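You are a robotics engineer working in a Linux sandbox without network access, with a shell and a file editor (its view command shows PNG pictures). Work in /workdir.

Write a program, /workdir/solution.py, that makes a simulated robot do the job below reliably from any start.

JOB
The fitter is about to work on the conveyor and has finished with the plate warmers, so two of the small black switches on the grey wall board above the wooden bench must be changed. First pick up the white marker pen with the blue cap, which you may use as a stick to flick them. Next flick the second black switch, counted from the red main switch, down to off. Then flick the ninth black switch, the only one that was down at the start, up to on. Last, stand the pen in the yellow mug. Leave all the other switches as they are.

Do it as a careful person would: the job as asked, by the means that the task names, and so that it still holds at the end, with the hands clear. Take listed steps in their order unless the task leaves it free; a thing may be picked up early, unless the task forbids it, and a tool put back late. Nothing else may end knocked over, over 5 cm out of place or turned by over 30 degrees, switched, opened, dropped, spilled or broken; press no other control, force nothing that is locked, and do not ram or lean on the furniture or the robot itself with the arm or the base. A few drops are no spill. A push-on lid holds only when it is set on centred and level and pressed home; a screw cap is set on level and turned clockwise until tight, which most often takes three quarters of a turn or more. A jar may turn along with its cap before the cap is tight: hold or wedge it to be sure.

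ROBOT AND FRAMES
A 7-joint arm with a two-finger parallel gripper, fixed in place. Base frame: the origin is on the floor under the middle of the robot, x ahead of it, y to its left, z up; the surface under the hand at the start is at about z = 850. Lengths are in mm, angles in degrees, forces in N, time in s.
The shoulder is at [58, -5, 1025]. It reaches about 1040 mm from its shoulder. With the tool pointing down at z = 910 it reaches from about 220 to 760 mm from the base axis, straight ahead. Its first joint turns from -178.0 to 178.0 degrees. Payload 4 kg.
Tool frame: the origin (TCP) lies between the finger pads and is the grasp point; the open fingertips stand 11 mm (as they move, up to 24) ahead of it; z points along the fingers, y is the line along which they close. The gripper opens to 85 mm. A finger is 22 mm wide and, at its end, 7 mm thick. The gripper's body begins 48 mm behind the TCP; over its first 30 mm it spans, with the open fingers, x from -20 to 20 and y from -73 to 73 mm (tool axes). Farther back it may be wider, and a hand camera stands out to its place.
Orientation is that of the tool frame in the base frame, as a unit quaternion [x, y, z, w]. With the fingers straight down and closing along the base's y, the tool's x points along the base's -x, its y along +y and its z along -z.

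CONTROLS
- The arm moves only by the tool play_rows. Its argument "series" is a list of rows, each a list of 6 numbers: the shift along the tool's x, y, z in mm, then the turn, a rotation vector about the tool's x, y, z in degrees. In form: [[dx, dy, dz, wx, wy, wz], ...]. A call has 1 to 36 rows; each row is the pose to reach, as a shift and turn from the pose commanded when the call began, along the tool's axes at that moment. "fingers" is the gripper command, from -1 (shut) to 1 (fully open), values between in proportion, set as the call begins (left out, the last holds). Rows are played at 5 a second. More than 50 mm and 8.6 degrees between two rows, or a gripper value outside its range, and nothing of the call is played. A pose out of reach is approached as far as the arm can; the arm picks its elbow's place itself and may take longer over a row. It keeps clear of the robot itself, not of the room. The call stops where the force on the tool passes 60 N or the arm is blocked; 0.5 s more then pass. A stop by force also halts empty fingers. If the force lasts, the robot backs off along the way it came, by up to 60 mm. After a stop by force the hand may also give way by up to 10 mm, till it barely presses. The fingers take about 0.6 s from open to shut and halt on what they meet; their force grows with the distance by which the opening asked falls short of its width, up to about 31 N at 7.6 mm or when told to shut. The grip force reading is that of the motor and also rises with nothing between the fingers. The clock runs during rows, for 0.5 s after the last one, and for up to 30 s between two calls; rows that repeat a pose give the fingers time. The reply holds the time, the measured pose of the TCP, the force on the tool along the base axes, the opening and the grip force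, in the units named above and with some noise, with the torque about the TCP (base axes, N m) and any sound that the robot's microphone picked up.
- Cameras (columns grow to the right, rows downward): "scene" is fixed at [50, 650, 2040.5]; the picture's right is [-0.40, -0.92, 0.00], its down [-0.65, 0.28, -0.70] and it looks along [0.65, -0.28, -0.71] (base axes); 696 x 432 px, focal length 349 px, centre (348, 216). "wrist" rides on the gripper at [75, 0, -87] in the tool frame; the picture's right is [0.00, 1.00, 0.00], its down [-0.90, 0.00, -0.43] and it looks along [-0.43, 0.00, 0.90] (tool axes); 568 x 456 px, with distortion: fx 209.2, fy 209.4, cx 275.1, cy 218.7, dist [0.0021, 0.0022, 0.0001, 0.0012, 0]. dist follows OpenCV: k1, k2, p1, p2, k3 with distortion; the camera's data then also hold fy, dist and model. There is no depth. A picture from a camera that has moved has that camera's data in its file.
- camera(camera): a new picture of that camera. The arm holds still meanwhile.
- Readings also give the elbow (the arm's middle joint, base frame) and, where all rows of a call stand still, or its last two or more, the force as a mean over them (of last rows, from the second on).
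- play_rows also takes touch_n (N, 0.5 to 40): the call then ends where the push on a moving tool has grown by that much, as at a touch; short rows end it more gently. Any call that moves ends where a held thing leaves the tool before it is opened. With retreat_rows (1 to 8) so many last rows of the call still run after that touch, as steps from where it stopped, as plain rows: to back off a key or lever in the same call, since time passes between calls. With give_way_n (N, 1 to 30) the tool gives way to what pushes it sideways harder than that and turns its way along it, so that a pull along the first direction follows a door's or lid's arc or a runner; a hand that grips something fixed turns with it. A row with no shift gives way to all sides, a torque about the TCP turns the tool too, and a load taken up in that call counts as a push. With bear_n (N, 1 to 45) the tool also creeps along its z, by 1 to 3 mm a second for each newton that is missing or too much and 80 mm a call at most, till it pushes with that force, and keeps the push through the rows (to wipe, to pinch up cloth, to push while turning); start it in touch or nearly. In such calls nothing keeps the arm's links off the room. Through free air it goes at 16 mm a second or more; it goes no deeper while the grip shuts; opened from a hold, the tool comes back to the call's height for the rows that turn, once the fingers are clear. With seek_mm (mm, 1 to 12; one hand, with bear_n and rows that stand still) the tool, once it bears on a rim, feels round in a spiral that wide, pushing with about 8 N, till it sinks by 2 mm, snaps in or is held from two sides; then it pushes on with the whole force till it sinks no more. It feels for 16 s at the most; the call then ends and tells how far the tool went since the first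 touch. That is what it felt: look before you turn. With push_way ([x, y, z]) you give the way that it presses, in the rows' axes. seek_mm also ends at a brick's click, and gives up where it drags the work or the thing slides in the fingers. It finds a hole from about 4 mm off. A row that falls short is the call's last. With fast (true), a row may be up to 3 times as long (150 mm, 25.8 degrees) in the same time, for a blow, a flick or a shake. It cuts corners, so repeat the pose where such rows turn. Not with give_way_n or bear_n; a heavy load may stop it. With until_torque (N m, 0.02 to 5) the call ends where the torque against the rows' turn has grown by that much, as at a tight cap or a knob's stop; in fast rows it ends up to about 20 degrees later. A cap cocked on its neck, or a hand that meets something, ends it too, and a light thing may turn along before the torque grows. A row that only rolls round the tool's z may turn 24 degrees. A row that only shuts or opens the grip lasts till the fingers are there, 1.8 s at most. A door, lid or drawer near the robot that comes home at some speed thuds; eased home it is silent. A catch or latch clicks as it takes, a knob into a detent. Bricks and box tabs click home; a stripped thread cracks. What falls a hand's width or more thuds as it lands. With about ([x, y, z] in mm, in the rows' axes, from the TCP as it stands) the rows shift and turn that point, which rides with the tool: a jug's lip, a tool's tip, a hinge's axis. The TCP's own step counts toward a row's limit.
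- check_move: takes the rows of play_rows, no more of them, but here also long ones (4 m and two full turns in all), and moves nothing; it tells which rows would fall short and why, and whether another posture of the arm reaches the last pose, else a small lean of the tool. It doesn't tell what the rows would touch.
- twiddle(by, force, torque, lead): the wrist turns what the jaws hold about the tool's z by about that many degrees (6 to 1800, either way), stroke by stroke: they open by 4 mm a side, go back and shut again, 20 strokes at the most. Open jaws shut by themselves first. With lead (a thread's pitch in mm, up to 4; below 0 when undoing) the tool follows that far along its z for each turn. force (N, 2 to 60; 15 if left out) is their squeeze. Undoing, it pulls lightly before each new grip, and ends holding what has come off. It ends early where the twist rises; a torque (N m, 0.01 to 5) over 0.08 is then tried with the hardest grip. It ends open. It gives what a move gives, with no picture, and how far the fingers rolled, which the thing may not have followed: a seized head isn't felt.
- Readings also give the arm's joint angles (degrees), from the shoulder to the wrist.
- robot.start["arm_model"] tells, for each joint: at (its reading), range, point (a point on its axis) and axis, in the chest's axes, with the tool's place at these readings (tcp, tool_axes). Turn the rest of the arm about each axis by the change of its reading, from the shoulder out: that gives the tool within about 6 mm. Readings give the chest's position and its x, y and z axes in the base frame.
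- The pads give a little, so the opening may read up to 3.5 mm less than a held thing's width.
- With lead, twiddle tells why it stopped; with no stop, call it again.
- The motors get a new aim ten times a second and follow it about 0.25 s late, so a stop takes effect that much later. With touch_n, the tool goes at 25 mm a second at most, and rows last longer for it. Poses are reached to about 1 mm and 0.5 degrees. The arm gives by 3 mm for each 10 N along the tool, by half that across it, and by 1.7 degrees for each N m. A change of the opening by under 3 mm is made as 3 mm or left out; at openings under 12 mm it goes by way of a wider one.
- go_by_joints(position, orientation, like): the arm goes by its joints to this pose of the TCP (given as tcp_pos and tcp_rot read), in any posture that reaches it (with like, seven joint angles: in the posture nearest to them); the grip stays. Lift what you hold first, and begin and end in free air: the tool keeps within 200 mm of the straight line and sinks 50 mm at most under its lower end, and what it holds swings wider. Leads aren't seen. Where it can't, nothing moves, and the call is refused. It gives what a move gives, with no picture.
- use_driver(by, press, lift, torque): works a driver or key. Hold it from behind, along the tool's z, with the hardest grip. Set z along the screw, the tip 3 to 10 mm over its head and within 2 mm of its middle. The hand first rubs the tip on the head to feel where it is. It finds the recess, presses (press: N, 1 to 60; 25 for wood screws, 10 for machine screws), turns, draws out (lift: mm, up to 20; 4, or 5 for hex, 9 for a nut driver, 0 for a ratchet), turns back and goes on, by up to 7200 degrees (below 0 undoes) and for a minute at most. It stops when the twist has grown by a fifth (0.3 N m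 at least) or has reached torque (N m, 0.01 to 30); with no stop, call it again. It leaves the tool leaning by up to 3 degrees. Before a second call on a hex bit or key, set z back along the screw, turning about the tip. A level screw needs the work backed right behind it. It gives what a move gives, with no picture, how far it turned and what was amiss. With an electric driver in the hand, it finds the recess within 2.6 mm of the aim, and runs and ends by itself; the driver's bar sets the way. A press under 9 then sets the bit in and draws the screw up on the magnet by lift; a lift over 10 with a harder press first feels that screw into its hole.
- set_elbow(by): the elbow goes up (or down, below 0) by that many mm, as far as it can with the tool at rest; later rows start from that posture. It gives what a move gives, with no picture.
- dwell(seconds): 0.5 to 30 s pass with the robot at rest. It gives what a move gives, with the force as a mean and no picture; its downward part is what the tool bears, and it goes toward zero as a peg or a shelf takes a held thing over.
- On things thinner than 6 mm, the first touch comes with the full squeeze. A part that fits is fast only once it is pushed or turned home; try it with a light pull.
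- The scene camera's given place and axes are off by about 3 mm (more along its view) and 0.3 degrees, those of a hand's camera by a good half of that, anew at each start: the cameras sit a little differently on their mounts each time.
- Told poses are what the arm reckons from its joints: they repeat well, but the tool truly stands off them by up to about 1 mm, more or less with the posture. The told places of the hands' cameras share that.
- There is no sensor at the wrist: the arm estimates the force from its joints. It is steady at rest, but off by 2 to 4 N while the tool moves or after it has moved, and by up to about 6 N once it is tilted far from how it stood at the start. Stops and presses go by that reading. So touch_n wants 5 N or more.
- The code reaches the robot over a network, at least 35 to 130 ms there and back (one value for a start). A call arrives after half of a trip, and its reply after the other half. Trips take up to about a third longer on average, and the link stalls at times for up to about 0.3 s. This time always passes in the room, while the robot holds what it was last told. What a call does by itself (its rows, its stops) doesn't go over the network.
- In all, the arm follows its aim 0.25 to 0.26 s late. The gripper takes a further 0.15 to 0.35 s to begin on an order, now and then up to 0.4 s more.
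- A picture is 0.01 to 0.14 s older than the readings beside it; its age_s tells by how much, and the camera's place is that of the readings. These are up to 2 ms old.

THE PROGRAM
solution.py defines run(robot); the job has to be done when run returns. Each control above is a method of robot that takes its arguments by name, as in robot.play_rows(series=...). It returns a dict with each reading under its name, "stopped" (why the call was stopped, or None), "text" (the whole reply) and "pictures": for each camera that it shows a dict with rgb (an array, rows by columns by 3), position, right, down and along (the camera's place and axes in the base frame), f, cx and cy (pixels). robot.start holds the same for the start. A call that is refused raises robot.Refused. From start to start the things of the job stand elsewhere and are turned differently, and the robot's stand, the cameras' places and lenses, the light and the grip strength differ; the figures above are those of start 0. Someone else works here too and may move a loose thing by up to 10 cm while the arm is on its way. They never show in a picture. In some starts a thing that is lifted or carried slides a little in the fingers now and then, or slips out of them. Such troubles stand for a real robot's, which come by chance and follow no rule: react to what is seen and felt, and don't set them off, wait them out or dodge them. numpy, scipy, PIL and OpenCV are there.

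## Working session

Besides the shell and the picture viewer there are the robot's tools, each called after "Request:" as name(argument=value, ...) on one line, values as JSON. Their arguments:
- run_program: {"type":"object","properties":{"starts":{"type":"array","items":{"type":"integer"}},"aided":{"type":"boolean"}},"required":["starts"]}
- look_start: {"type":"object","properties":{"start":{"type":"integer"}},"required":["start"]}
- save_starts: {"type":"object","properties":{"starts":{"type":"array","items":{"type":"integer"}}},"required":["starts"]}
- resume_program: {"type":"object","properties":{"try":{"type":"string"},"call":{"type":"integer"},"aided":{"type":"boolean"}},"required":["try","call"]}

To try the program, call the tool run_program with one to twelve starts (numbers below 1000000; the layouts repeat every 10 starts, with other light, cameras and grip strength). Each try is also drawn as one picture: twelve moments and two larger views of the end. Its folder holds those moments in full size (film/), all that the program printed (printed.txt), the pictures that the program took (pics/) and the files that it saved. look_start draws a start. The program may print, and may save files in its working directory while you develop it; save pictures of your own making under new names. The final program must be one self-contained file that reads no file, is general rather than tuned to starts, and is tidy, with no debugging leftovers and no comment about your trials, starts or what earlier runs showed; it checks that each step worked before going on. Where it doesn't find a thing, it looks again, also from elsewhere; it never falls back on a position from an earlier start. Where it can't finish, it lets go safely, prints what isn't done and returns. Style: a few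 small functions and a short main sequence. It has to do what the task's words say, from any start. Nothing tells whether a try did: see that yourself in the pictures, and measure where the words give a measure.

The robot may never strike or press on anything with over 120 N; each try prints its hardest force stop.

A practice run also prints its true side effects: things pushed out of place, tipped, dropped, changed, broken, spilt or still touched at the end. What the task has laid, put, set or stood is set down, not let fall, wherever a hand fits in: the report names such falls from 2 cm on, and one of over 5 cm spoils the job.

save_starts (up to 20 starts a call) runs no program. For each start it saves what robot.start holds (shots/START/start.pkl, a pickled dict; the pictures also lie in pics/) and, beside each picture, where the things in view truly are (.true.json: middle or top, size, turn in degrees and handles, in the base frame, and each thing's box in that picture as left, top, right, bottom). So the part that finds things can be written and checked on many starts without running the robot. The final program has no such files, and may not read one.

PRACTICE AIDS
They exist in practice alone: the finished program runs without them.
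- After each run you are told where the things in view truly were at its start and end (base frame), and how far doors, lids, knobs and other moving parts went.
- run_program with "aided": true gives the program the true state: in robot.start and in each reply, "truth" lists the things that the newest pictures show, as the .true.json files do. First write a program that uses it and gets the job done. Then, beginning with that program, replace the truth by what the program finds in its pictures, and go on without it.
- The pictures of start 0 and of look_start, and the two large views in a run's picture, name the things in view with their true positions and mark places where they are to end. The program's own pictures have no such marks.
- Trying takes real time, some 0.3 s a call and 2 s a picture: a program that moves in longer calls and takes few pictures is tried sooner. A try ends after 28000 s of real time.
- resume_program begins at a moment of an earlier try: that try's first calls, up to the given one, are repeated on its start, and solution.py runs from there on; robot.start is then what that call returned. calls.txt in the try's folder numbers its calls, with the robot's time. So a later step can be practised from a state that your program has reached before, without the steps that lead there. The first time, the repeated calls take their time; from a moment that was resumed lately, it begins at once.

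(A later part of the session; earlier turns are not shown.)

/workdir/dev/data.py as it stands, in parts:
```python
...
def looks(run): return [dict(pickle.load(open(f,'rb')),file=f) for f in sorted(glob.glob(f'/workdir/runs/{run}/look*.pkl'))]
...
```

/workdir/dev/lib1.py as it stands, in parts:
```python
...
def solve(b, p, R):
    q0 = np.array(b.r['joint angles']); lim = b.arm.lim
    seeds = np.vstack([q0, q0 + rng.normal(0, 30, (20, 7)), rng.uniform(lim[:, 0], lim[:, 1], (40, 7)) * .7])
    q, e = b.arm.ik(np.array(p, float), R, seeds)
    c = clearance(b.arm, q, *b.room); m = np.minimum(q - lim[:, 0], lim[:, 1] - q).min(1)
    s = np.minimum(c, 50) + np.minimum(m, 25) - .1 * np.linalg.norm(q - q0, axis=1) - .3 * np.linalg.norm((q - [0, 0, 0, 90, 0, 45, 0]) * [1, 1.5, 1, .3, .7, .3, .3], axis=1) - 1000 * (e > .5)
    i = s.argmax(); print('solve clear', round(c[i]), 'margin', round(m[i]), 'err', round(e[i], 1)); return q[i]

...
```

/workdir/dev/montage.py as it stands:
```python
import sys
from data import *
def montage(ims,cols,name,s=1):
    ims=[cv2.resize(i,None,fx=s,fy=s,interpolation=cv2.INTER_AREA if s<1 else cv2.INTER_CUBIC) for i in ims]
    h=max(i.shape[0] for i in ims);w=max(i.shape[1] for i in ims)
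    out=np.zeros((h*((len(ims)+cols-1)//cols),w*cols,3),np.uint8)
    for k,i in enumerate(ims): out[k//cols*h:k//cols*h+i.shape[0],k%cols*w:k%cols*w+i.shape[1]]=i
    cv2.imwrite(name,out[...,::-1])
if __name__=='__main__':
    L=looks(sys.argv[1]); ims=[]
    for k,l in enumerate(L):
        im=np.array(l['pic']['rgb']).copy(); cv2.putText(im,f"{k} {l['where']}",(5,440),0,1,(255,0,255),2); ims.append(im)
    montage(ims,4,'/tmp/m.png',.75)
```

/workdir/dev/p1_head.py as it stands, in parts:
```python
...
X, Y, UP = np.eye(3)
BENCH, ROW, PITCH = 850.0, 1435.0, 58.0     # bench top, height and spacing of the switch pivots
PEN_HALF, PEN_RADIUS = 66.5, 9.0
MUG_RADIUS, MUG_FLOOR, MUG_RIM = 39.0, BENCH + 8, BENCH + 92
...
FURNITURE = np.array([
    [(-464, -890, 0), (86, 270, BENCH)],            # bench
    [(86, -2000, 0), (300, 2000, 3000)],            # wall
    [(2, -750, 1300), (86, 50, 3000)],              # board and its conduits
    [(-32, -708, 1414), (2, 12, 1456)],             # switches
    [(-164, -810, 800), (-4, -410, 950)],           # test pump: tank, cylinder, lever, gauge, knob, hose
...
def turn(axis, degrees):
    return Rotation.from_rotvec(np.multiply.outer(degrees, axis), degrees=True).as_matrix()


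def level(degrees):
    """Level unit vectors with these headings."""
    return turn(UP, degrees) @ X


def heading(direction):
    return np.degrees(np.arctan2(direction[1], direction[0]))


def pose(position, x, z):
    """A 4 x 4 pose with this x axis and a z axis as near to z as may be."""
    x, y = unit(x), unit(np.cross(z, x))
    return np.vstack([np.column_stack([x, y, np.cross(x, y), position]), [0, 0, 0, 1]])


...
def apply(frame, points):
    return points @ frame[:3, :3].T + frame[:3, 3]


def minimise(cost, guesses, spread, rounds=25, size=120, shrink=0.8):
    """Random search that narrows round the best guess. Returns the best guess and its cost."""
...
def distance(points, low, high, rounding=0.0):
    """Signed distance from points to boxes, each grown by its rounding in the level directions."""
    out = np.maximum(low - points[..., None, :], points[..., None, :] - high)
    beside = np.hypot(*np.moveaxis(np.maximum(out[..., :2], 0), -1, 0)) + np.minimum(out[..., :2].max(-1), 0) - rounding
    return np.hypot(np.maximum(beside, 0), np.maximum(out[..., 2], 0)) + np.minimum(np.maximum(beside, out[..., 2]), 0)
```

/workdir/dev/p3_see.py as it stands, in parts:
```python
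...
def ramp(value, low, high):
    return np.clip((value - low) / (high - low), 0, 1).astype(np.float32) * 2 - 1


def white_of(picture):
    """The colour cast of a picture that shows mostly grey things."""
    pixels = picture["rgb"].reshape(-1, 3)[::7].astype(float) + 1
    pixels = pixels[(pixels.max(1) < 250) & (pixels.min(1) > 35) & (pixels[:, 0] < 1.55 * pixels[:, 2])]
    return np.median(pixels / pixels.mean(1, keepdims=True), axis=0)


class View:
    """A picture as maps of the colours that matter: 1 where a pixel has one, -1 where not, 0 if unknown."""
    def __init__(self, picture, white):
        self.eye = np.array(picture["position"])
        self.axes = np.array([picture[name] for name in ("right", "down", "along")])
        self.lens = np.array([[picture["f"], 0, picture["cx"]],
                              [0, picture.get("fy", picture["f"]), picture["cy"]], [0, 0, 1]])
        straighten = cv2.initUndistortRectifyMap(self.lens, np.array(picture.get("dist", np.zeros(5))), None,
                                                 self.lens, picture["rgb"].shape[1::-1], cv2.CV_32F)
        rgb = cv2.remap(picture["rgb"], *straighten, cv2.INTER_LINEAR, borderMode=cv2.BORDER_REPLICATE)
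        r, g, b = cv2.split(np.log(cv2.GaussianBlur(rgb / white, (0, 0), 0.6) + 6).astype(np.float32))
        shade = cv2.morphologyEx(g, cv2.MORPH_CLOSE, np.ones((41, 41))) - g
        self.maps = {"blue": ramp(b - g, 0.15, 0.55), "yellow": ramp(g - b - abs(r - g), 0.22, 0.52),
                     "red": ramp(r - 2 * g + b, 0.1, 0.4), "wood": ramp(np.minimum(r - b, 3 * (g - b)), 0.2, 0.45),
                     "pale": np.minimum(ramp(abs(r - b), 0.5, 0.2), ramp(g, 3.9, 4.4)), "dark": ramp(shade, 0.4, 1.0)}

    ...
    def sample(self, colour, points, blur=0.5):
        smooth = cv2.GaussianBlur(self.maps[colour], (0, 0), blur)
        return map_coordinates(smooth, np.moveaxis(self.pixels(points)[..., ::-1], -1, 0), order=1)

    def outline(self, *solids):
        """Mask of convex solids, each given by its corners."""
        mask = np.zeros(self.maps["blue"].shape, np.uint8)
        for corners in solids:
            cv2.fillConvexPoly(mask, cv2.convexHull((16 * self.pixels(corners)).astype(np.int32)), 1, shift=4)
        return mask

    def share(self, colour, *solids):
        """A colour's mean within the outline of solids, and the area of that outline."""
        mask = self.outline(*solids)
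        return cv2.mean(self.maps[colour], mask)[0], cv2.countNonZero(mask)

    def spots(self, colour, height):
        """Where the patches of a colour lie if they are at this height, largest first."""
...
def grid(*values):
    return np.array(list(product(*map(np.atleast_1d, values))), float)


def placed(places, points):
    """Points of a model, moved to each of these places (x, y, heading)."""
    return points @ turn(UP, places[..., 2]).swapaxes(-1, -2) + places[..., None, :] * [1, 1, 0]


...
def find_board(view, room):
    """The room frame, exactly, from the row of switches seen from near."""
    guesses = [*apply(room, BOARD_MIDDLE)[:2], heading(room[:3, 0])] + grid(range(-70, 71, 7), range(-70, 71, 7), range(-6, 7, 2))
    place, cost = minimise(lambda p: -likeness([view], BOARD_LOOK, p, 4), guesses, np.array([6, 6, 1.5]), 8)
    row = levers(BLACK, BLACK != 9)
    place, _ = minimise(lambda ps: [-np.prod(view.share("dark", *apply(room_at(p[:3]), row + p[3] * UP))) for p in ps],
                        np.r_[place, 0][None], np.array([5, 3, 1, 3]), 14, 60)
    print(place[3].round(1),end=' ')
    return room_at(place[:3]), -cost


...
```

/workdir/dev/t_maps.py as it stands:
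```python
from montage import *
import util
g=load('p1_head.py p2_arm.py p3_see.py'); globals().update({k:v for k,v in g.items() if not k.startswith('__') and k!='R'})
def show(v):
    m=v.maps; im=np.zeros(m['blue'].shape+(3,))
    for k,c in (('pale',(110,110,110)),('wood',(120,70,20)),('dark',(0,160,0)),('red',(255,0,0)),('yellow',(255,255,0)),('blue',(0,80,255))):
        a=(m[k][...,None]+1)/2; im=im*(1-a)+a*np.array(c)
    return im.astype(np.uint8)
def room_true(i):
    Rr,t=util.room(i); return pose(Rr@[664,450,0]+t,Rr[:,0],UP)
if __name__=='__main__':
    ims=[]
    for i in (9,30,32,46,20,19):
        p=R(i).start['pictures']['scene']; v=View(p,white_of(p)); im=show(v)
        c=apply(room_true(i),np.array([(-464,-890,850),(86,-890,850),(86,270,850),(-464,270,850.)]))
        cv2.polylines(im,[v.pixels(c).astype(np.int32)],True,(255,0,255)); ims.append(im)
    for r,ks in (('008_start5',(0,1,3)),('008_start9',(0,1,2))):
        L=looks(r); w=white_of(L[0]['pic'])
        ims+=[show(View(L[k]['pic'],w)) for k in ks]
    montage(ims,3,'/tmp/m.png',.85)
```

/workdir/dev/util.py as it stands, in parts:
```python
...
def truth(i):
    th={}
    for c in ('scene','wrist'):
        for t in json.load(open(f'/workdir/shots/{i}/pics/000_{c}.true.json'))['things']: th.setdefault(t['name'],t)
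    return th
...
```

View /tmp/m.png

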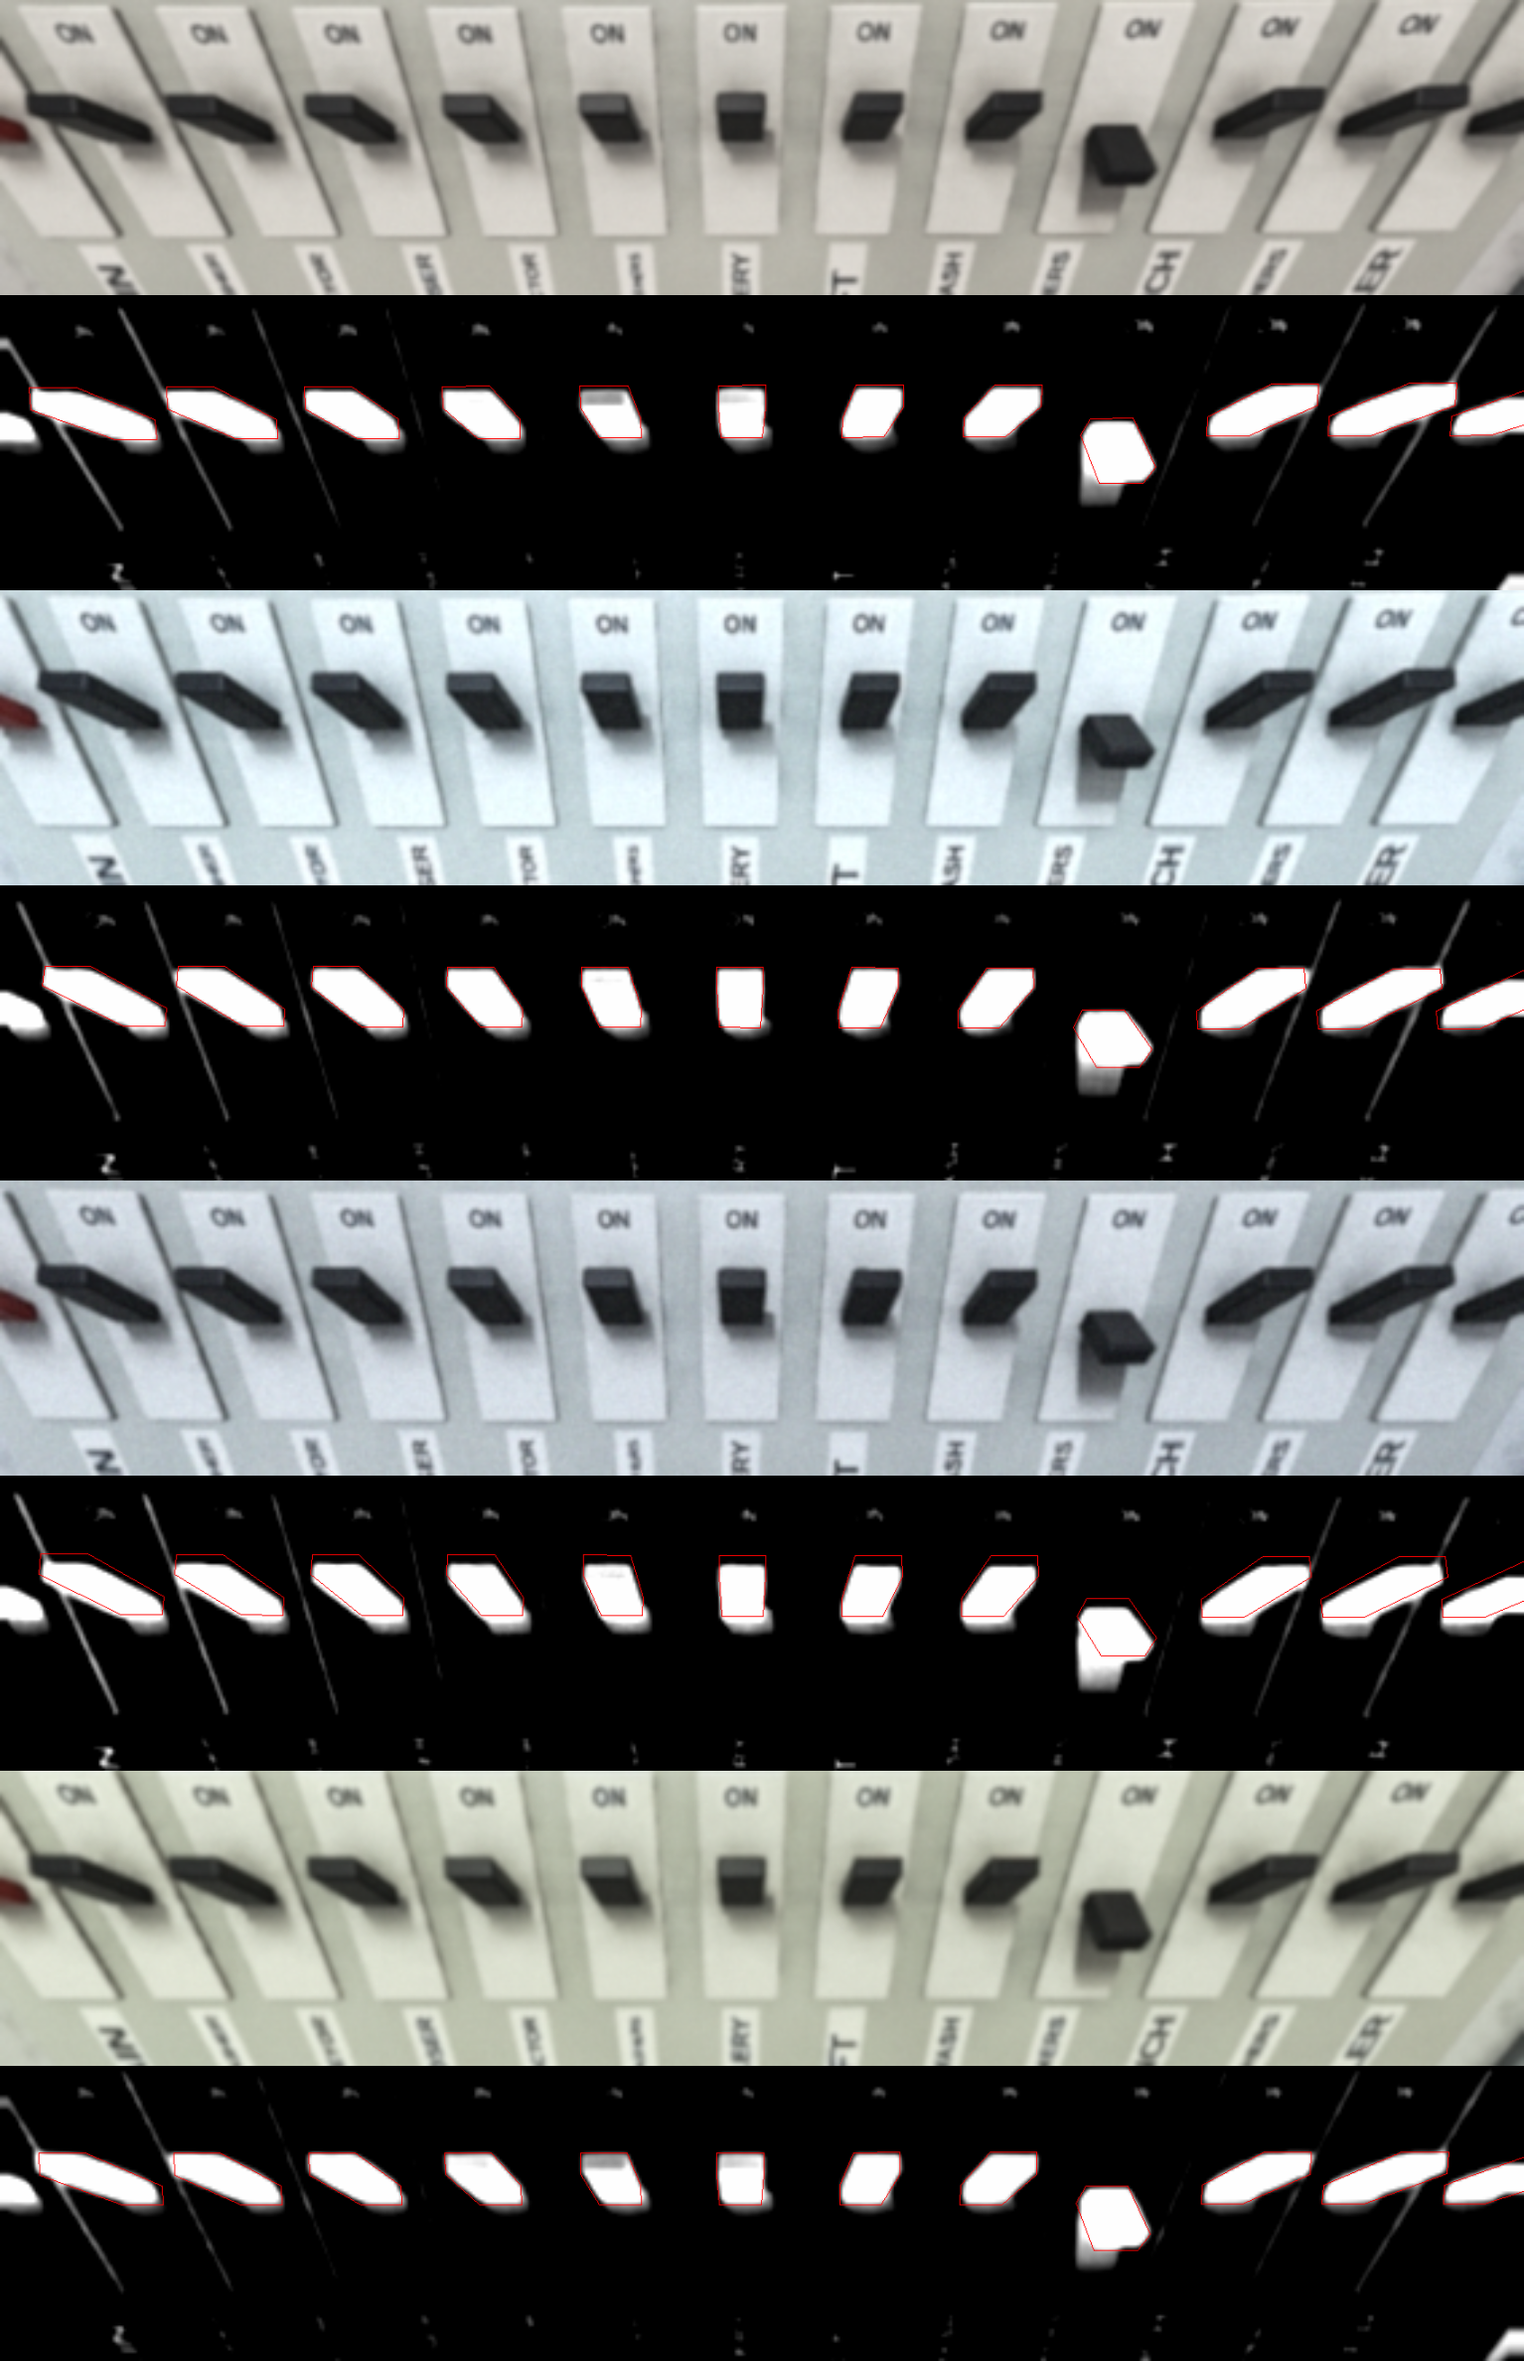

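```bash
cd /workdir/dev; python3 - <<'E'
s=open('p3_see.py').read()
s=s.replace("    print(place[3].round(1),end=' ')\n","").replace("ramp(shade, 0.4, 1.0)","ramp(shade, 0.55, 1.15)")
s+='''

def cylinder(axis, start, end, radius):
    """Corners round both ends of a cylinder along the x or z axis."""
    ring = turn(axis, np.arange(0, 360, 15)) @ (radius * Y)
    return np.vstack([ring + start * axis, ring + end * axis])
'''
open('p3_see.py','w').write(s)
E
cat > t_dims.py <<'E'
from t_maps import *
np.set_printoptions(precision=1,linewidth=200)
def runs():
    for i in range(1,11):
        L=looks('007_start2' if i==2 else f'008_start{i}'); yield i,L,white_of(L[0]['pic'])
def tr(l,name):
    return next((t for t in l['truth'] if t['name']==name),None)
if __name__=='__main__':
  for i,L,w in runs():
    l=L[3]; v=View(l['pic'],w); t=tr(l,'marker pen'); P=pose([*t['centre'][:2],859.5],level(t['yaw']),UP)
    c,_=minimise(lambda ps:[-np.prod(v.share('blue',apply(P,cylinder(X,*p[:3])+p[3]*Y))) for p in ps],np.array([[18,61,10,0.]]),np.array([3,3,1,1]),14,60)
    b,_=minimise(lambda ps:[-np.prod(v.share('pale',apply(P,cylinder(X,p[0],5,p[1])+p[2]*Y))) for p in ps],np.array([[-66,9,0.]]),np.array([3,1,1]),14,60)
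    l=[l for l in L if l['where']=='stand_pen'][0]; v=View(l['pic'],w); t=tr(l,'mug'); P=pose([*t['centre'][:2],0],level(t['yaw']),UP)
    m,_=minimise(lambda ps:[-np.prod(v.share('yellow',apply(P,np.vstack([cylinder(UP,850,850,p[0]),cylinder(UP,942,942,p[1])])+[*p[2:],0]))) for p in ps],np.array([[39,39,-17,0.]]),np.array([3,3,3,3]),14,60)
    print(i,c,b,m)
E
python3 t_dims.py; python3 -c "
from montage import *
ims=[]
for i in (1,3,4,5,6,7,8,9):
    L=[l for l in looks(f'008_start{i}') if l['where']=='stand_pen']
    ims+=[l['pic']['rgb'][:300] for l in L[:3]]
montage(ims,6,'/tmp/m.png',.55)"
```

```text
1 [26.1 60.9 11.5 -1. ] [-65.8  10.2  -2.4] [ 26.8  40.  -15.1  -1.4]
2 [17.  56.7 10.4  0.4] [-68.5   9.5  -0.4] [ 33.3  39.5 -15.8  -2.7]
3 [23.  57.9 11.  -2.7] [-65.8   9.4  -3.5] [ 31.   40.3 -14.8  -2.4]
4 [18.5 57.9 10.4 -1.2] [-66.   10.4  -1.8] [ 23.6  38.7 -15.3   1.6]
5 [18.7 56.8 11.2 -1.3] [-66.6  10.6  -1.5] [ 28.8  40.  -15.8   1.5]
6 [17.7 56.5 11.6 -0.3] [-66.7   9.6  -0.8] [ 27.8  36.9 -12.1   1.1]
7 [26.9 56.7 11.2 -0.2] [-64.    9.6  -2. ] [ 29.4  38.9 -16.9   1.6]
8 [16.6 55.5 11.8 -0.7] [-68.7   9.8  -1.7] [ 30.3  40.1 -18.9  -0.4]
9 [19.9 58.  11.2 -1.1] [-68.5  13.6   0.5] [ 30.9  38.5 -17.3   3.1]
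10 [27.5 59.  10.4 -1.4] [-63.2   9.2  -2.6] [ 30.8  39.2 -18.9  -0.8]
```

View /tmp/m.png

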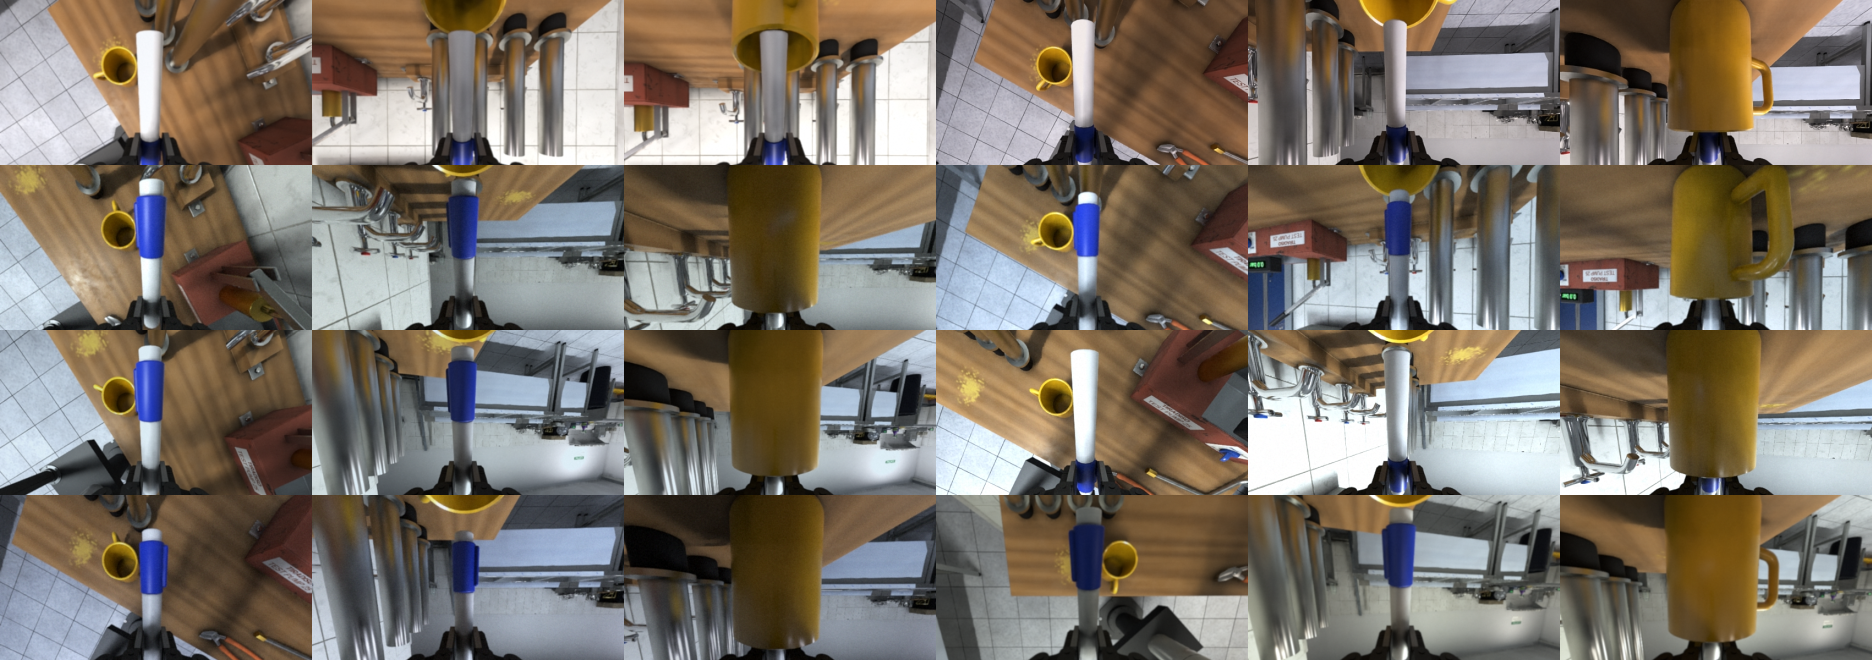

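```bash
cd /workdir/dev; cat >> p3_see.py <<'E'


PEN_PARTS = [("pale", cylinder(X, -PEN_HALF, 17, PEN_RADIUS)), ("blue", cylinder(X, 17, 57, 10.5)),
             ("pale", cylinder(X, 57, PEN_HALF, PEN_RADIUS))]
MUG_BODY = np.vstack([cylinder(UP, BENCH, BENCH, 33), cylinder(UP, BENCH + 10, MUG_RIM, MUG_RADIUS)])
MUG_HANDLE = [grid([30, 68], [-5, 5], [BENCH + 74, BENCH + 82]), grid([64, 73], [-5, 5], [BENCH + 24, BENCH + 78])]


def lying(place):
    """Pose of a pen on the bench at x, y, with its cap toward a heading."""
    return pose([*place[:2], BENCH + PEN_RADIUS], level(place[2]), UP)


def pen_match(view, pen):
    """For the blue and for the white of a pen in this pose: the colour's mean there, and the area."""
    abreast = (view.eye - pen[:3, 3]) @ pen[:3, 0]
    masks, taken = {"blue": 0, "pale": 0}, 0
    for colour, corners in sorted(PEN_PARTS, key=lambda part: abs(abreast - part[1][:, 0]).sum() - 24 * np.ptp(part[1][:, 0])):
        mask = view.outline(apply(pen, corners))
        masks[colour], taken = masks[colour] | (mask & ~taken), taken | mask
    return np.array([(cv2.mean(view.maps[colour], mask)[0], cv2.countNonZero(mask)) for colour, mask in masks.items()])


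def on_bench(room, point):
    """Whether a point lies over the bench and outside the big things that stand on it."""
    inside = distance(apply(np.linalg.inv(room), np.array([*point[:2], BENCH + 1])), *FURNITURE.swapaxes(0, 1)) < 2
    return inside[0] and not inside[1:5].any()


def find_pen(view, room):
    """Place (x, y, heading of the cap) of the pen lying on the bench, or None."""
    found = []
    for spot in [spot for spot in view.spots("blue", BENCH + PEN_RADIUS) if on_bench(room, spot)][:4]:
        guesses = grid(*spot[:2], range(0, 360, 5))
        guesses[:, :2] -= 37 * level(guesses[:, 2])[:, :2]
        place, _ = minimise(lambda places: [-pen_match(view, lying(p)).prod(1).sum() for p in places],
                            guesses, np.array([3, 3, 3]), 12, 30)
        around = view.sample("wood", apply(lying(place), grid(range(-60, 61, 15), [-22, 22], 0))).mean()
        found.append((*pen_match(view, lying(place))[:, 0], around, *place))
    return np.array(found)


def find_mug(view, room):
    found = []
    for spot in [spot for spot in view.spots("yellow", BENCH + 60)][:2]:
        place, cost = minimise(lambda places: [-np.prod(view.share("yellow", placed(p, MUG_BODY))) for p in places],
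                               grid(*spot[:2], 0), np.array([20, 20, 0]), 14, 30)
        body = placed(place, MUG_BODY)
        place = max(grid(*place[:2], range(0, 360, 8)),
                    key=lambda p: np.prod(view.share("yellow", body, *(placed(p, part) for part in MUG_HANDLE))))
        found.append((view.share("yellow", body)[0], -cost, *place))
    return np.array(found)
E
cat > t_pen.py <<'E'
from t_dims import *
import time
np.set_printoptions(precision=2,linewidth=200)
def pen_err(f,t): 
    d=level(t['yaw'])[:2]; e=f[3:5]-t['centre'][:2]; return np.r_[f[:3],e@d,e@[-d[1],d[0]],(f[5]-t['yaw']+180)%360-180]
rows=[];others=[];t0=time.time()
for i,L,w in runs():
    for k,l in enumerate(L):
        t=tr(l,'marker pen')
        if l['pen'] is None and l['where'] in('survey_bench','pick_pen'):
            F=find_pen(View(l['pic'],w),room_true(i)); E=[pen_err(f,t) for f in F] if t else []
            lying_=t and t['centre'][2]<865
            good=[e for e in E if np.hypot(*e[3:5])<15 and lying_]
            if lying_: print(i,k,l['where'],*good)
            others+=[(i,k,f[:3]) for f,e in zip(F,E) if np.hypot(*e[3:5])>=15 or not lying_]
for i in range(60):
    if i%10==2: continue
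    p=R(i).start['pictures']['wrist']; t=util.truth(i%10)['marker pen']; F=find_pen(View(p,white_of(p)),room_true(i)); E=[pen_err(f,t) for f in F]
    good=[e for e in E if np.hypot(*e[3:5])<15]; rows+=good
    if not good: print('missed',i,E)
    others+=[(i,'s',e[:3]) for e in E if np.hypot(*e[3:5])>=15]
rows=np.array(rows); print(rows.min(0),rows.max(0),sep='\n'); print(*sorted(others,key=lambda o:-o[2][:2].min())[:12],sep='\n'); print(time.time()-t0)
E
python3 t_pen.py
```

```text
Traceback (most recent call last):
  File "/workdir/dev/t_pen.py", line 11, in <module>
    F=find_pen(View(l['pic'],w),room_true(i)); E=[pen_err(f,t) for f in F] if t else []
  File "<string>", line 431, in find_pen
  File "<string>", line 95, in minimise
  File "<string>", line 431, in <lambda>
  File "<string>", line 415, in pen_match
OverflowError: Python integer -1 out of bounds for uint8
```

```bash
cd /workdir/dev; sed -i 's/masks, taken = {"blue": 0, "pale": 0}, 0/masks, taken = {"blue": 0, "pale": 0}, np.uint8(0)/' p3_see.py; python3 t_pen.py
```

```text
1 1 survey_bench [ 0.86  0.99  1.    2.53 -0.5  -0.08]
1 2 pick_pen [ 0.97  0.98  1.    3.24 -2.5   0.21]
1 3 pick_pen [ 0.96  0.99  0.84  4.27 -1.92  0.51]
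1 17 survey_bench [0.92 0.85 0.82 0.67 3.07 2.59]
2 1 survey_bench [ 0.89  0.96  0.99 -3.55 -1.96  0.36]
2 2 pick_pen [ 0.94  0.85  0.92 -0.77  0.05  0.71]
2 3 pick_pen [ 0.95  0.68  0.73 -0.31 -0.17  0.74]
3 1 survey_bench [ 0.93  0.95  1.    1.35 -4.05  0.29]
3 2 pick_pen [ 0.96  0.98  0.96  0.81 -3.73  0.48]
3 3 pick_pen [ 0.93  0.98  0.69  1.41 -3.42  0.55]
4 1 survey_bench [ 0.87  0.97  1.    0.22 -0.69  1.1 ]
4 2 pick_pen [ 0.91  0.88  0.94  1.05 -0.95  0.18]
4 3 pick_pen [ 0.94  0.76  0.82  1.02 -1.16  0.21]
5 1 survey_bench [ 0.9   0.98  1.   -0.54 -1.62 -0.34]
5 2 pick_pen [ 0.96  0.96  0.97  0.42 -1.24 -0.54]
5 3 pick_pen [ 0.97  0.93  0.63  0.21 -1.74 -0.14]
6 1 survey_bench [ 0.93  0.94  1.    2.51 -0.58 -0.18]
6 2 pick_pen [ 0.95  0.94  1.    0.01 -1.01 -0.77]
6 3 pick_pen [ 0.97  0.85  0.86 -0.18 -0.83 -0.45]
7 1 survey_bench [ 0.91  0.94  1.    2.96 -1.36  0.9 ]
7 2 pick_pen [ 0.9   0.97  1.    1.76 -1.35  0.82]
7 3 pick_pen [ 0.88  0.95  0.78  1.75 -1.38  1.19]
8 1 survey_bench [ 0.9   0.98  1.   -1.71  0.32  0.05]
8 2 pick_pen [ 0.96  0.95  1.   -1.2  -1.15  0.13]
8 3 pick_pen [ 0.97  0.9   0.9  -0.98 -1.86  0.18]
8 4 survey_bench [ 0.91  0.95  1.   -1.22  2.86 -1.22]
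8 5 pick_pen [ 0.95  0.93  0.99 -1.17  1.96 -0.28]
8 6 pick_pen [ 0.98  0.87  0.77 -1.19  1.96 -0.59]
9 1 survey_bench [ 0.89  0.98  1.    1.61 -1.03  0.76]
9 2 pick_pen [ 0.96  0.96  0.95  1.24 -1.58 -0.18]
9 3 pick_pen [ 0.97  0.93  0.63  1.24 -2.04  1.06]
9 4 survey_bench [ 0.91  0.98  1.    1.75 -1.13  0.41]
9 5 pick_pen [ 0.92  0.91  0.82  1.88 -2.74 -0.28]
9 6 pick_pen [ 0.96  0.89  0.58  1.48 -2.32 -0.55]
10 1 survey_bench [ 0.82  0.94  1.    2.93 -2.46  0.64]
10 2 pick_pen [ 0.89  0.91  0.99  2.88 -2.18  0.66]
10 3 pick_pen [ 0.86  0.94  0.83  2.86 -2.09  0.78]
[ 0.72  0.85  1.   -2.65 -5.16 -0.75]
[0.94 0.98 1.   4.8  2.74 1.56]
(8, 2, array([ 0.34,  0.42, -0.4 ]))
(8, 5, array([ 0.72,  0.25, -0.33]))
(10, 2, array([ 0.41,  0.06, -0.51]))
(7, 17, array([0.92, 0.04, 1.  ]))
(3, 17, array([ 0.99, -0.01,  1.  ]))
(6, 3, array([ 0.99, -0.25, -0.82]))
(6, 2, array([-0.26, -0.03, -0.81]))
(10, 3, array([-0.4 ,  0.24,  0.06]))
(10, 3, array([-0.04, -0.41, -0.99]))
(51, 's', array([-0.43,  0.34, -0.28]))
(31, 's', array([-0.44,  0.33, -0.57]))
(21, 's', array([-0.46,  0.26, -0.42]))
35.98492789268494
```

```bash
cd /workdir/dev; cat > t_mug.py <<'E'
from t_dims import *
import time
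np.set_printoptions(precision=2,linewidth=200)
def err(f,t):
    c=np.array(t['centre'][:2])-17*level(t['yaw'])[:2]; return np.r_[f[:2],f[2:4]-c,(f[4]-t['yaw']+180)%360-180]
rows=[];others=[];t0=time.time()
for i,L,w in runs():
    t=util.truth(i%10)['mug']; out=[]
    for k,l in enumerate(L):
        if l['where']=='survey_bench' or l['where']=='stand_pen' and L[k-1]['where']!='stand_pen':
            E=[err(f,t) for f in find_mug(View(l['pic'],w),room_true(i))]
            out+=[e for e in E if np.hypot(*e[2:4])<25] or ['MISS']; others+=[(i,k,e[:2]) for e in E if np.hypot(*e[2:4])>=25]
        if l['where']=='pick_pen':
            E=[err(f,t) for f in find_mug(View(l['pic'],w),room_true(i))]; others+=[(i,k,e[:4]) for e in E if np.hypot(*e[2:4])>=10]
    print(i,*[o if isinstance(o,str) else f'[{o[0]:.2f} {o[1]:.0f} {o[2]:.0f} {o[3]:.0f} {o[4]:.0f}]' for o in out])
for i in range(60):
    p=R(i).start['pictures']['wrist']; t=util.truth(i%10)['mug']; E=[err(f,t) for f in find_mug(View(p,white_of(p)),room_true(i))]
    good=[e for e in E if np.hypot(*e[2:4])<25]; rows+=good
    if not good and i%10!=1: print('missed',i,E)
    for e in good:
        if abs(e[4])>15 or np.hypot(*e[2:4])>6: print('  ',i,e)
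    others+=[(i,'s',e[:2]) for e in E if np.hypot(*e[2:4])>=25]
rows=np.array(rows); print(rows.min(0),rows.max(0),sep='\n'); print(*sorted(others,key=lambda o:-o[2][0])[:12],sep='\n'); print(time.time()-t0)
E
python3 t_mug.py
```

```text
1 [0.91 3262 -1 4 3] [0.79 3299 -2 5 3] [0.90 3270 -1 4 3]
2 [0.92 4173 6 2 2] [0.76 3064 2 1 -6] [0.44 1984 5 3 2]
3 [0.90 3270 -0 3 -3] [0.85 3502 -1 5 5] [0.52 1874 -1 1 -3]
4 [0.85 3830 1 3 1] [0.72 2983 -1 4 1] [0.34 1473 1 0 -31]
5 [0.90 3328 -1 -1 -1] [0.82 3364 -1 2 -1] [0.51 1915 -4 -2 -1]
6 [0.84 2345 -1 3 1] [0.67 2748 -2 2 1] [0.35 986 -1 2 1]
7 [0.78 2416 -1 -0 2] [0.76 3077 -1 1 2] [0.16 489 -0 -1 2]
8 [0.89 2854 -1 1 52] [0.90 2854 -0 1 52] [0.90 2844 -1 2 52] [0.84 3469 -1 0 4] [0.84 3467 -0 0 4] [0.41 1310 -1 1 4] [0.41 1310 -1 1 4]
9 [0.92 2873 2 1 -101] [0.91 2820 2 0 -101] [0.82 3391 -1 -3 -5] [0.45 1380 -0 -0 -109]
10 [0.67 1868 -0 -0 3] [0.80 3240 -1 -1 3] [0.18 515 -1 -1 3]
   2 [   0.92 3265.54    4.83   -3.81    2.  ]
   6 [   0.5  3256.07   -2.18   24.56  161.  ]
   12 [   0.92 3279.26    1.34    0.64  -62.  ]
   12 [   0.92 3282.09    1.47    0.21  -62.  ]
   22 [   0.93 3291.74    5.33   -4.4   -62.  ]
   22 [   0.93 3291.77    5.54   -4.99  -62.  ]
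   28 [   0.94 3558.19   -1.57    0.84   60.  ]
   28 [   0.95 3558.57   -0.97    0.99   60.  ]
   32 [   0.92 3255.86    6.16   -3.55    2.  ]
   32 [   0.92 3255.43    6.34   -3.15    2.  ]
   36 [   0.71 4458.15   -0.34   11.82  161.  ]
   42 [   0.92 3323.13   -0.32   -6.82    2.  ]
   42 [   0.92 3322.87   -0.35   -6.77    2.  ]
   52 [   0.93 3294.71    3.53   -3.62  -70.  ]
   52 [   0.93 3293.64    4.13   -4.15  -62.  ]
[   0.5  2417.12   -2.74   -6.82  -70.  ]
[   0.95 5598.88    6.34   24.56  161.  ]
(30, 's', array([  0.73, 728.24]))
(4, 17, array([   0.73, 1456.9 ]))
(40, 's', array([  0.7 , 745.44]))
(4, 1, array([   0.7 , 1630.31]))
(0, 's', array([  0.68, 660.63]))
(7, 13, array([   0.57, 1666.3 ]))
(10, 's', array([  0.56, 612.42]))
(6, 1, array([   0.5 , 1452.85]))
(45, 's', array([   0.46, 1751.63]))
(10, 13, array([   0.44, 1858.44]))
(25, 's', array([   0.41, 1503.02]))
(55, 's', array([   0.39, 1469.46]))
15.31455111503601
```

```bash
cd /workdir/dev; cat >> p3_see.py <<'E'


def find_held_pen(view, tool, cap_out, depth):
    """Pose of the held pen in the tool frame (x along its long end), from its blue cap."""
    def held(p):
        along = turn(Y, p[1]) @ X
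        return pose(p[0] * along + p[2] * UP, along, UP)

    def blue(p):
        return pen_match(view, tool @ held(p) @ pose(np.zeros(3), X if cap_out else -X, UP))[0]

    best, _ = minimise(lambda ps: [-blue(p).prod() + PRIOR * (p[2] - depth) ** 2 for p in ps],
                       grid(range(0, 65, 8), range(-30, 31, 10), depth), np.array([5, 6, 1.5]), 14, 40)
    return held(best), best, blue(best)
E
cat > t_held.py <<'E'
from t_dims import *
import time,sys
np.set_printoptions(precision=1,linewidth=200)
g['PRIOR']=float(sys.argv[1])
for i,L,w in runs():
    out=[]
    for k,l in enumerate(L):
        t=tr(l,'marker pen')
        if l['pen'] is None or t is None or l['where']=='stand_pen' and L[k-2]['where']=='stand_pen' or k%2: continue
        P=l['pen']; depth=P[2,3]-P[0,3]*P[2,0]/P[0,0]
        if k<6 or not out: d0=depth
        H,b,bl=find_held_pen(View(l['pic'],w),l['tool'],l['cap_out'],d0)
        c=np.linalg.solve(l['tool'],[*t['centre'],1])[:3]
        out.append(f"[{b[0]:.0f} {b[1]:.0f}° {b[2]:.0f} q{bl[0]:.2f} e{H[0,3]-c[0]:.0f},{H[2,3]-c[2]:.0f}]")
    print(i,l['cap_out'],round(d0,1),*out)
E
python3 t_held.py 5
```

```text
1 False 17.0 [34 -12° 16 q0.88 e-5,1] [32 -7° 17 q0.91 e-5,2] [32 -7° 17 q0.90 e-6,2] [33 -6° 16 q0.88 e-6,0] [25 -1° 16 q0.87 e-5,-1] [23 -1° 16 q0.85 e-5,1]
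2 True 20.9 [38 -1° 21 q0.84 e1,0] [39 -0° 21 q0.87 e1,1] [39 -1° 21 q0.79 e2,1] [38 -0° 21 q0.88 e1,1] [37 2° 21 q0.80 e2,1] [34 -5° 21 q0.83 e1,-0]
3 False 17.7 [38 -9° 17 q0.77 e-1,-2] [37 -14° 17 q0.84 e-2,2] [37 -11° 17 q0.84 e-1,-1] [37 -10° 16 q0.80 e-0,-1] [36 -7° 17 q0.79 e-1,0] [37 -5° 18 q0.56 e-2,-0]
4 True 20.8 [40 -2° 20 q0.92 e1,0] [39 -1° 20 q0.94 e1,-1] [40 -2° 21 q0.90 e1,1] [40 -2° 21 q0.95 e2,0] [38 5° 21 q0.96 e1,-0] [38 7° 22 q0.93 e1,0]
5 True 18.4 [39 -9° 19 q0.95 e-0,0] [37 -10° 19 q0.95 e2,2] [36 -11° 19 q0.96 e2,1] [37 -10° 18 q0.94 e1,1] [36 -9° 18 q0.96 e1,1] [37 -9° 18 q0.94 e-0,2]
6 True 18.8 [37 -1° 19 q0.85 e1,0] [37 -1° 19 q0.91 e2,1] [40 -2° 19 q0.87 e2,1] [39 -2° 18 q0.93 e2,1] [39 1° 19 q0.83 e2,1] [38 1° 18 q0.92 e-0,1]
7 False 18.1 [37 4° 17 q0.85 e-1,-4] [37 2° 16 q0.84 e-1,-3] [38 -1° 18 q0.86 e-2,0] [37 3° 17 q0.83 e-1,-2] [34 5° 17 q0.82 e-2,-0] [35 4° 18 q0.46 e-2,-1]
8 True 17.9 [38 -3° 18 q0.95 e0,2] [38 -2° 18 q0.93 e0,3] [31 -3° 18 q0.93 e-1,2] [31 -3° 18 q0.96 e-1,2] [30 -4° 19 q0.97 e-1,3]
9 True 18.8 [41 -0° 19 q0.96 e2,2] [41 1° 20 q0.95 e2,2] [41 0° 19 q0.96 e2,1] [39 7° 19 q0.95 e2,2] [39 9° 20 q0.93 e3,1]
10 False 18.5 [36 -19° 18 q0.78 e-1,-3] [35 -12° 20 q0.91 e-4,1] [35 -11° 20 q0.93 e-3,-1] [35 -10° 20 q0.90 e-3,-1] [36 -7° 19 q0.89 e-2,-3] [36 -9° 19 q0.51 e-1,-3]
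```

```bash
cd /workdir/dev; cat > t_white.py <<'E'
from t_dims import *
np.set_printoptions(precision=2,linewidth=200)
pq=lambda w:np.log(w[:2]/w[1:])
for i,L,w in runs():
    print(i,pq(w),pq(white_of(R(i).start['pictures']['wrist']))-pq(w),pq(white_of(L[1]['pic']))-pq(w))
print(np.array([pq(white_of(R(i).start['pictures']['wrist'])) for i in range(60)]).T)
E
python3 t_white.py; grep -h -i -m3 "short\|left the tool\|blocked" /workdir/runs/008_start1/printed.txt /workdir/runs/008_start8/printed.txt | cut -c1-200; head -c 1500 /workdir/runs/008_start8/calls.txt
```

```text
1 [0.02 0.04] [ 0.01 -0.03] [-0.01 -0.08]
2 [-0.  0.] [-0.02 -0.07] [-0.01 -0.07]
3 [0.04 0.02] [-0.01 -0.07] [-0.01 -0.08]
4 [-0.06  0.02] [ 0.   -0.04] [-0.02 -0.07]
5 [-0.08 -0.04] [-0.01 -0.06] [-0.01 -0.07]
6 [-0.06  0.  ] [ 0.01 -0.02] [-0.02 -0.07]
7 [-0.06  0.  ] [ 0.02 -0.01] [-0.   -0.05]
8 [-0.05 -0.04] [-0.02 -0.08] [-0.02 -0.08]
9 [-0.02  0.08] [-0.01 -0.08] [ 0.01 -0.06]
10 [-0.03 -0.06] [ 0.01 -0.01] [-0.   -0.07]
[[ 0.    0.03 -0.02  0.03 -0.05 -0.09 -0.05 -0.04 -0.06 -0.03 -0.01 -0.05 -0.01 -0.02 -0.06 -0.1  -0.04  0.04 -0.06 -0.05  0.01 -0.01 -0.01 -0.07  0.06  0.01 -0.04  0.01  0.27  0.03  0.03 -0.04
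  -0.04  0.01 -0.05  0.    0.04  0.03 -0.02 -0.05 -0.02  0.01 -0.05 -0.04  0.01  0.02  0.04 -0.   -0.02 -0.05  0.    0.05 -0.02 -0.01  0.02  0.05  0.   -0.02 -0.    0.04]
 [-0.03  0.01 -0.07 -0.05 -0.02 -0.09 -0.02 -0.01 -0.12  0.01 -0.07 -0.01 -0.07 -0.01 -0.09 -0.11  0.01 -0.01 -0.05 -0.12 -0.01 -0.01 -0.04 -0.07  0.01 -0.03 -0.04  0.03  0.11  0.01  0.03 -0.03
  -0.05  0.01 -0.05 -0.05 -0.01 -0.   -0.02 -0.05 -0.01 -0.02 -0.05 -0.06  0.05 -0.   -0.03 -0.01 -0.05 -0.06  0.02  0.03 -0.06 -0.04 -0.03  0.02  0.06 -0.02 -0.04 -0.01]]
[-20 -20 20 F-0][-16 -20 20 F-6][-12 -19 19 F-16][-8 -19 19 F-17][-4 -19 18 F-17][0 -19 17 F-18][4 -19 16 F-18][8 -19 14 F-17][12 -19 13 F-18]STOP 83.0 stopped in row 1: the arm was blocked; the comma
[16 -19 11 F-5]STOP 84.5 stopped in row 2: the arm was blocked; the command [677.1, -74.6, 1310.4] [-1.7, -0.6, -5.8]
[20 -19 9 F-6]STOP 86.0 stopped in row 2: the arm was blocked; the command [677.0, -76.4, 1310.9] [-1.7, 0.4, -5.1]
STOP 34.6 stopped in row 4: the held thing left the tool; th [461.6, -20.7, 961.2] [0.6, 0.4, -1.8]
1 2.4 s play_rows
2 5.2 s go_by_joints
3 8.1 s go_by_joints
4 11.0 s go_by_joints
5 13.8 s go_by_joints
6 14.6 s play_rows
7 14.7 s camera
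8 17.3 s go_by_joints
9 19.7 s go_by_joints
10 22.1 s go_by_joints
11 22.9 s play_rows
12 22.9 s camera
13 25.8 s go_by_joints
14 26.6 s play_rows
15 26.6 s camera
16 27.8 s play_rows
17 27.9 s camera
18 30.1 s play_rows
19 30.9 s play_rows
20 33.0 s play_rows
21 34.6 s play_rows
22 36.8 s play_rows
23 39.6 s go_by_joints
24 40.4 s play_rows
25 40.5 s camera
26 43.4 s go_by_joints
27 44.1 s play_rows
28 44.2 s camera
29 45.4 s play_rows
30 45.5 s camera
31 47.7 s play_rows
32 48.4 s play_rows
33 50.6 s play_rows
34 52.0 s play_rows
35 52.0 s camera
36 55.6 s go_by_joints
37 57.8 s go_by_joints
38 60.8 s go_by_joints
39 61.6 s play_rows
40 61.7 s camera
41 63.7 s play_rows
42 63.7 s camera
43 65.3 s play_rows
44 66.0 s play_rows
45 66.8 s play_rows
46 67.7 s play_rows
47 68.4 s play_rows
48 69.2 s play_rows
49 70.0 s play_rows
50 70.8 s play_rows
51 71.6 s play_rows
52 72.6 s play_rows
53 73.9 s play_rows
54 74.0 s camera
55 76.2 s go_by_joints
56 77.5 s go_by_joints
57 78.9 s go_by_joints
58 79.7 s play_rows
59 79.8 s camera
60 84.3 s go_by_joints
61 87.4 s go_by_joints
62 89.3 s go_by_joints
63 91.2 s go_by_joints
64 92.0 s play_rows
65 92.1 s camera
66 94.2 s play_rows
67 94.3 s camera
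68 95.2 s play_rows
69 96.0 s play_rows
70 96.8 s play_rows
71 97.6 s play_rows
72 98.4 s play_rows
73 99.2 s play_rows
74 100.0 s play_rows
75 101.0 s pl
```

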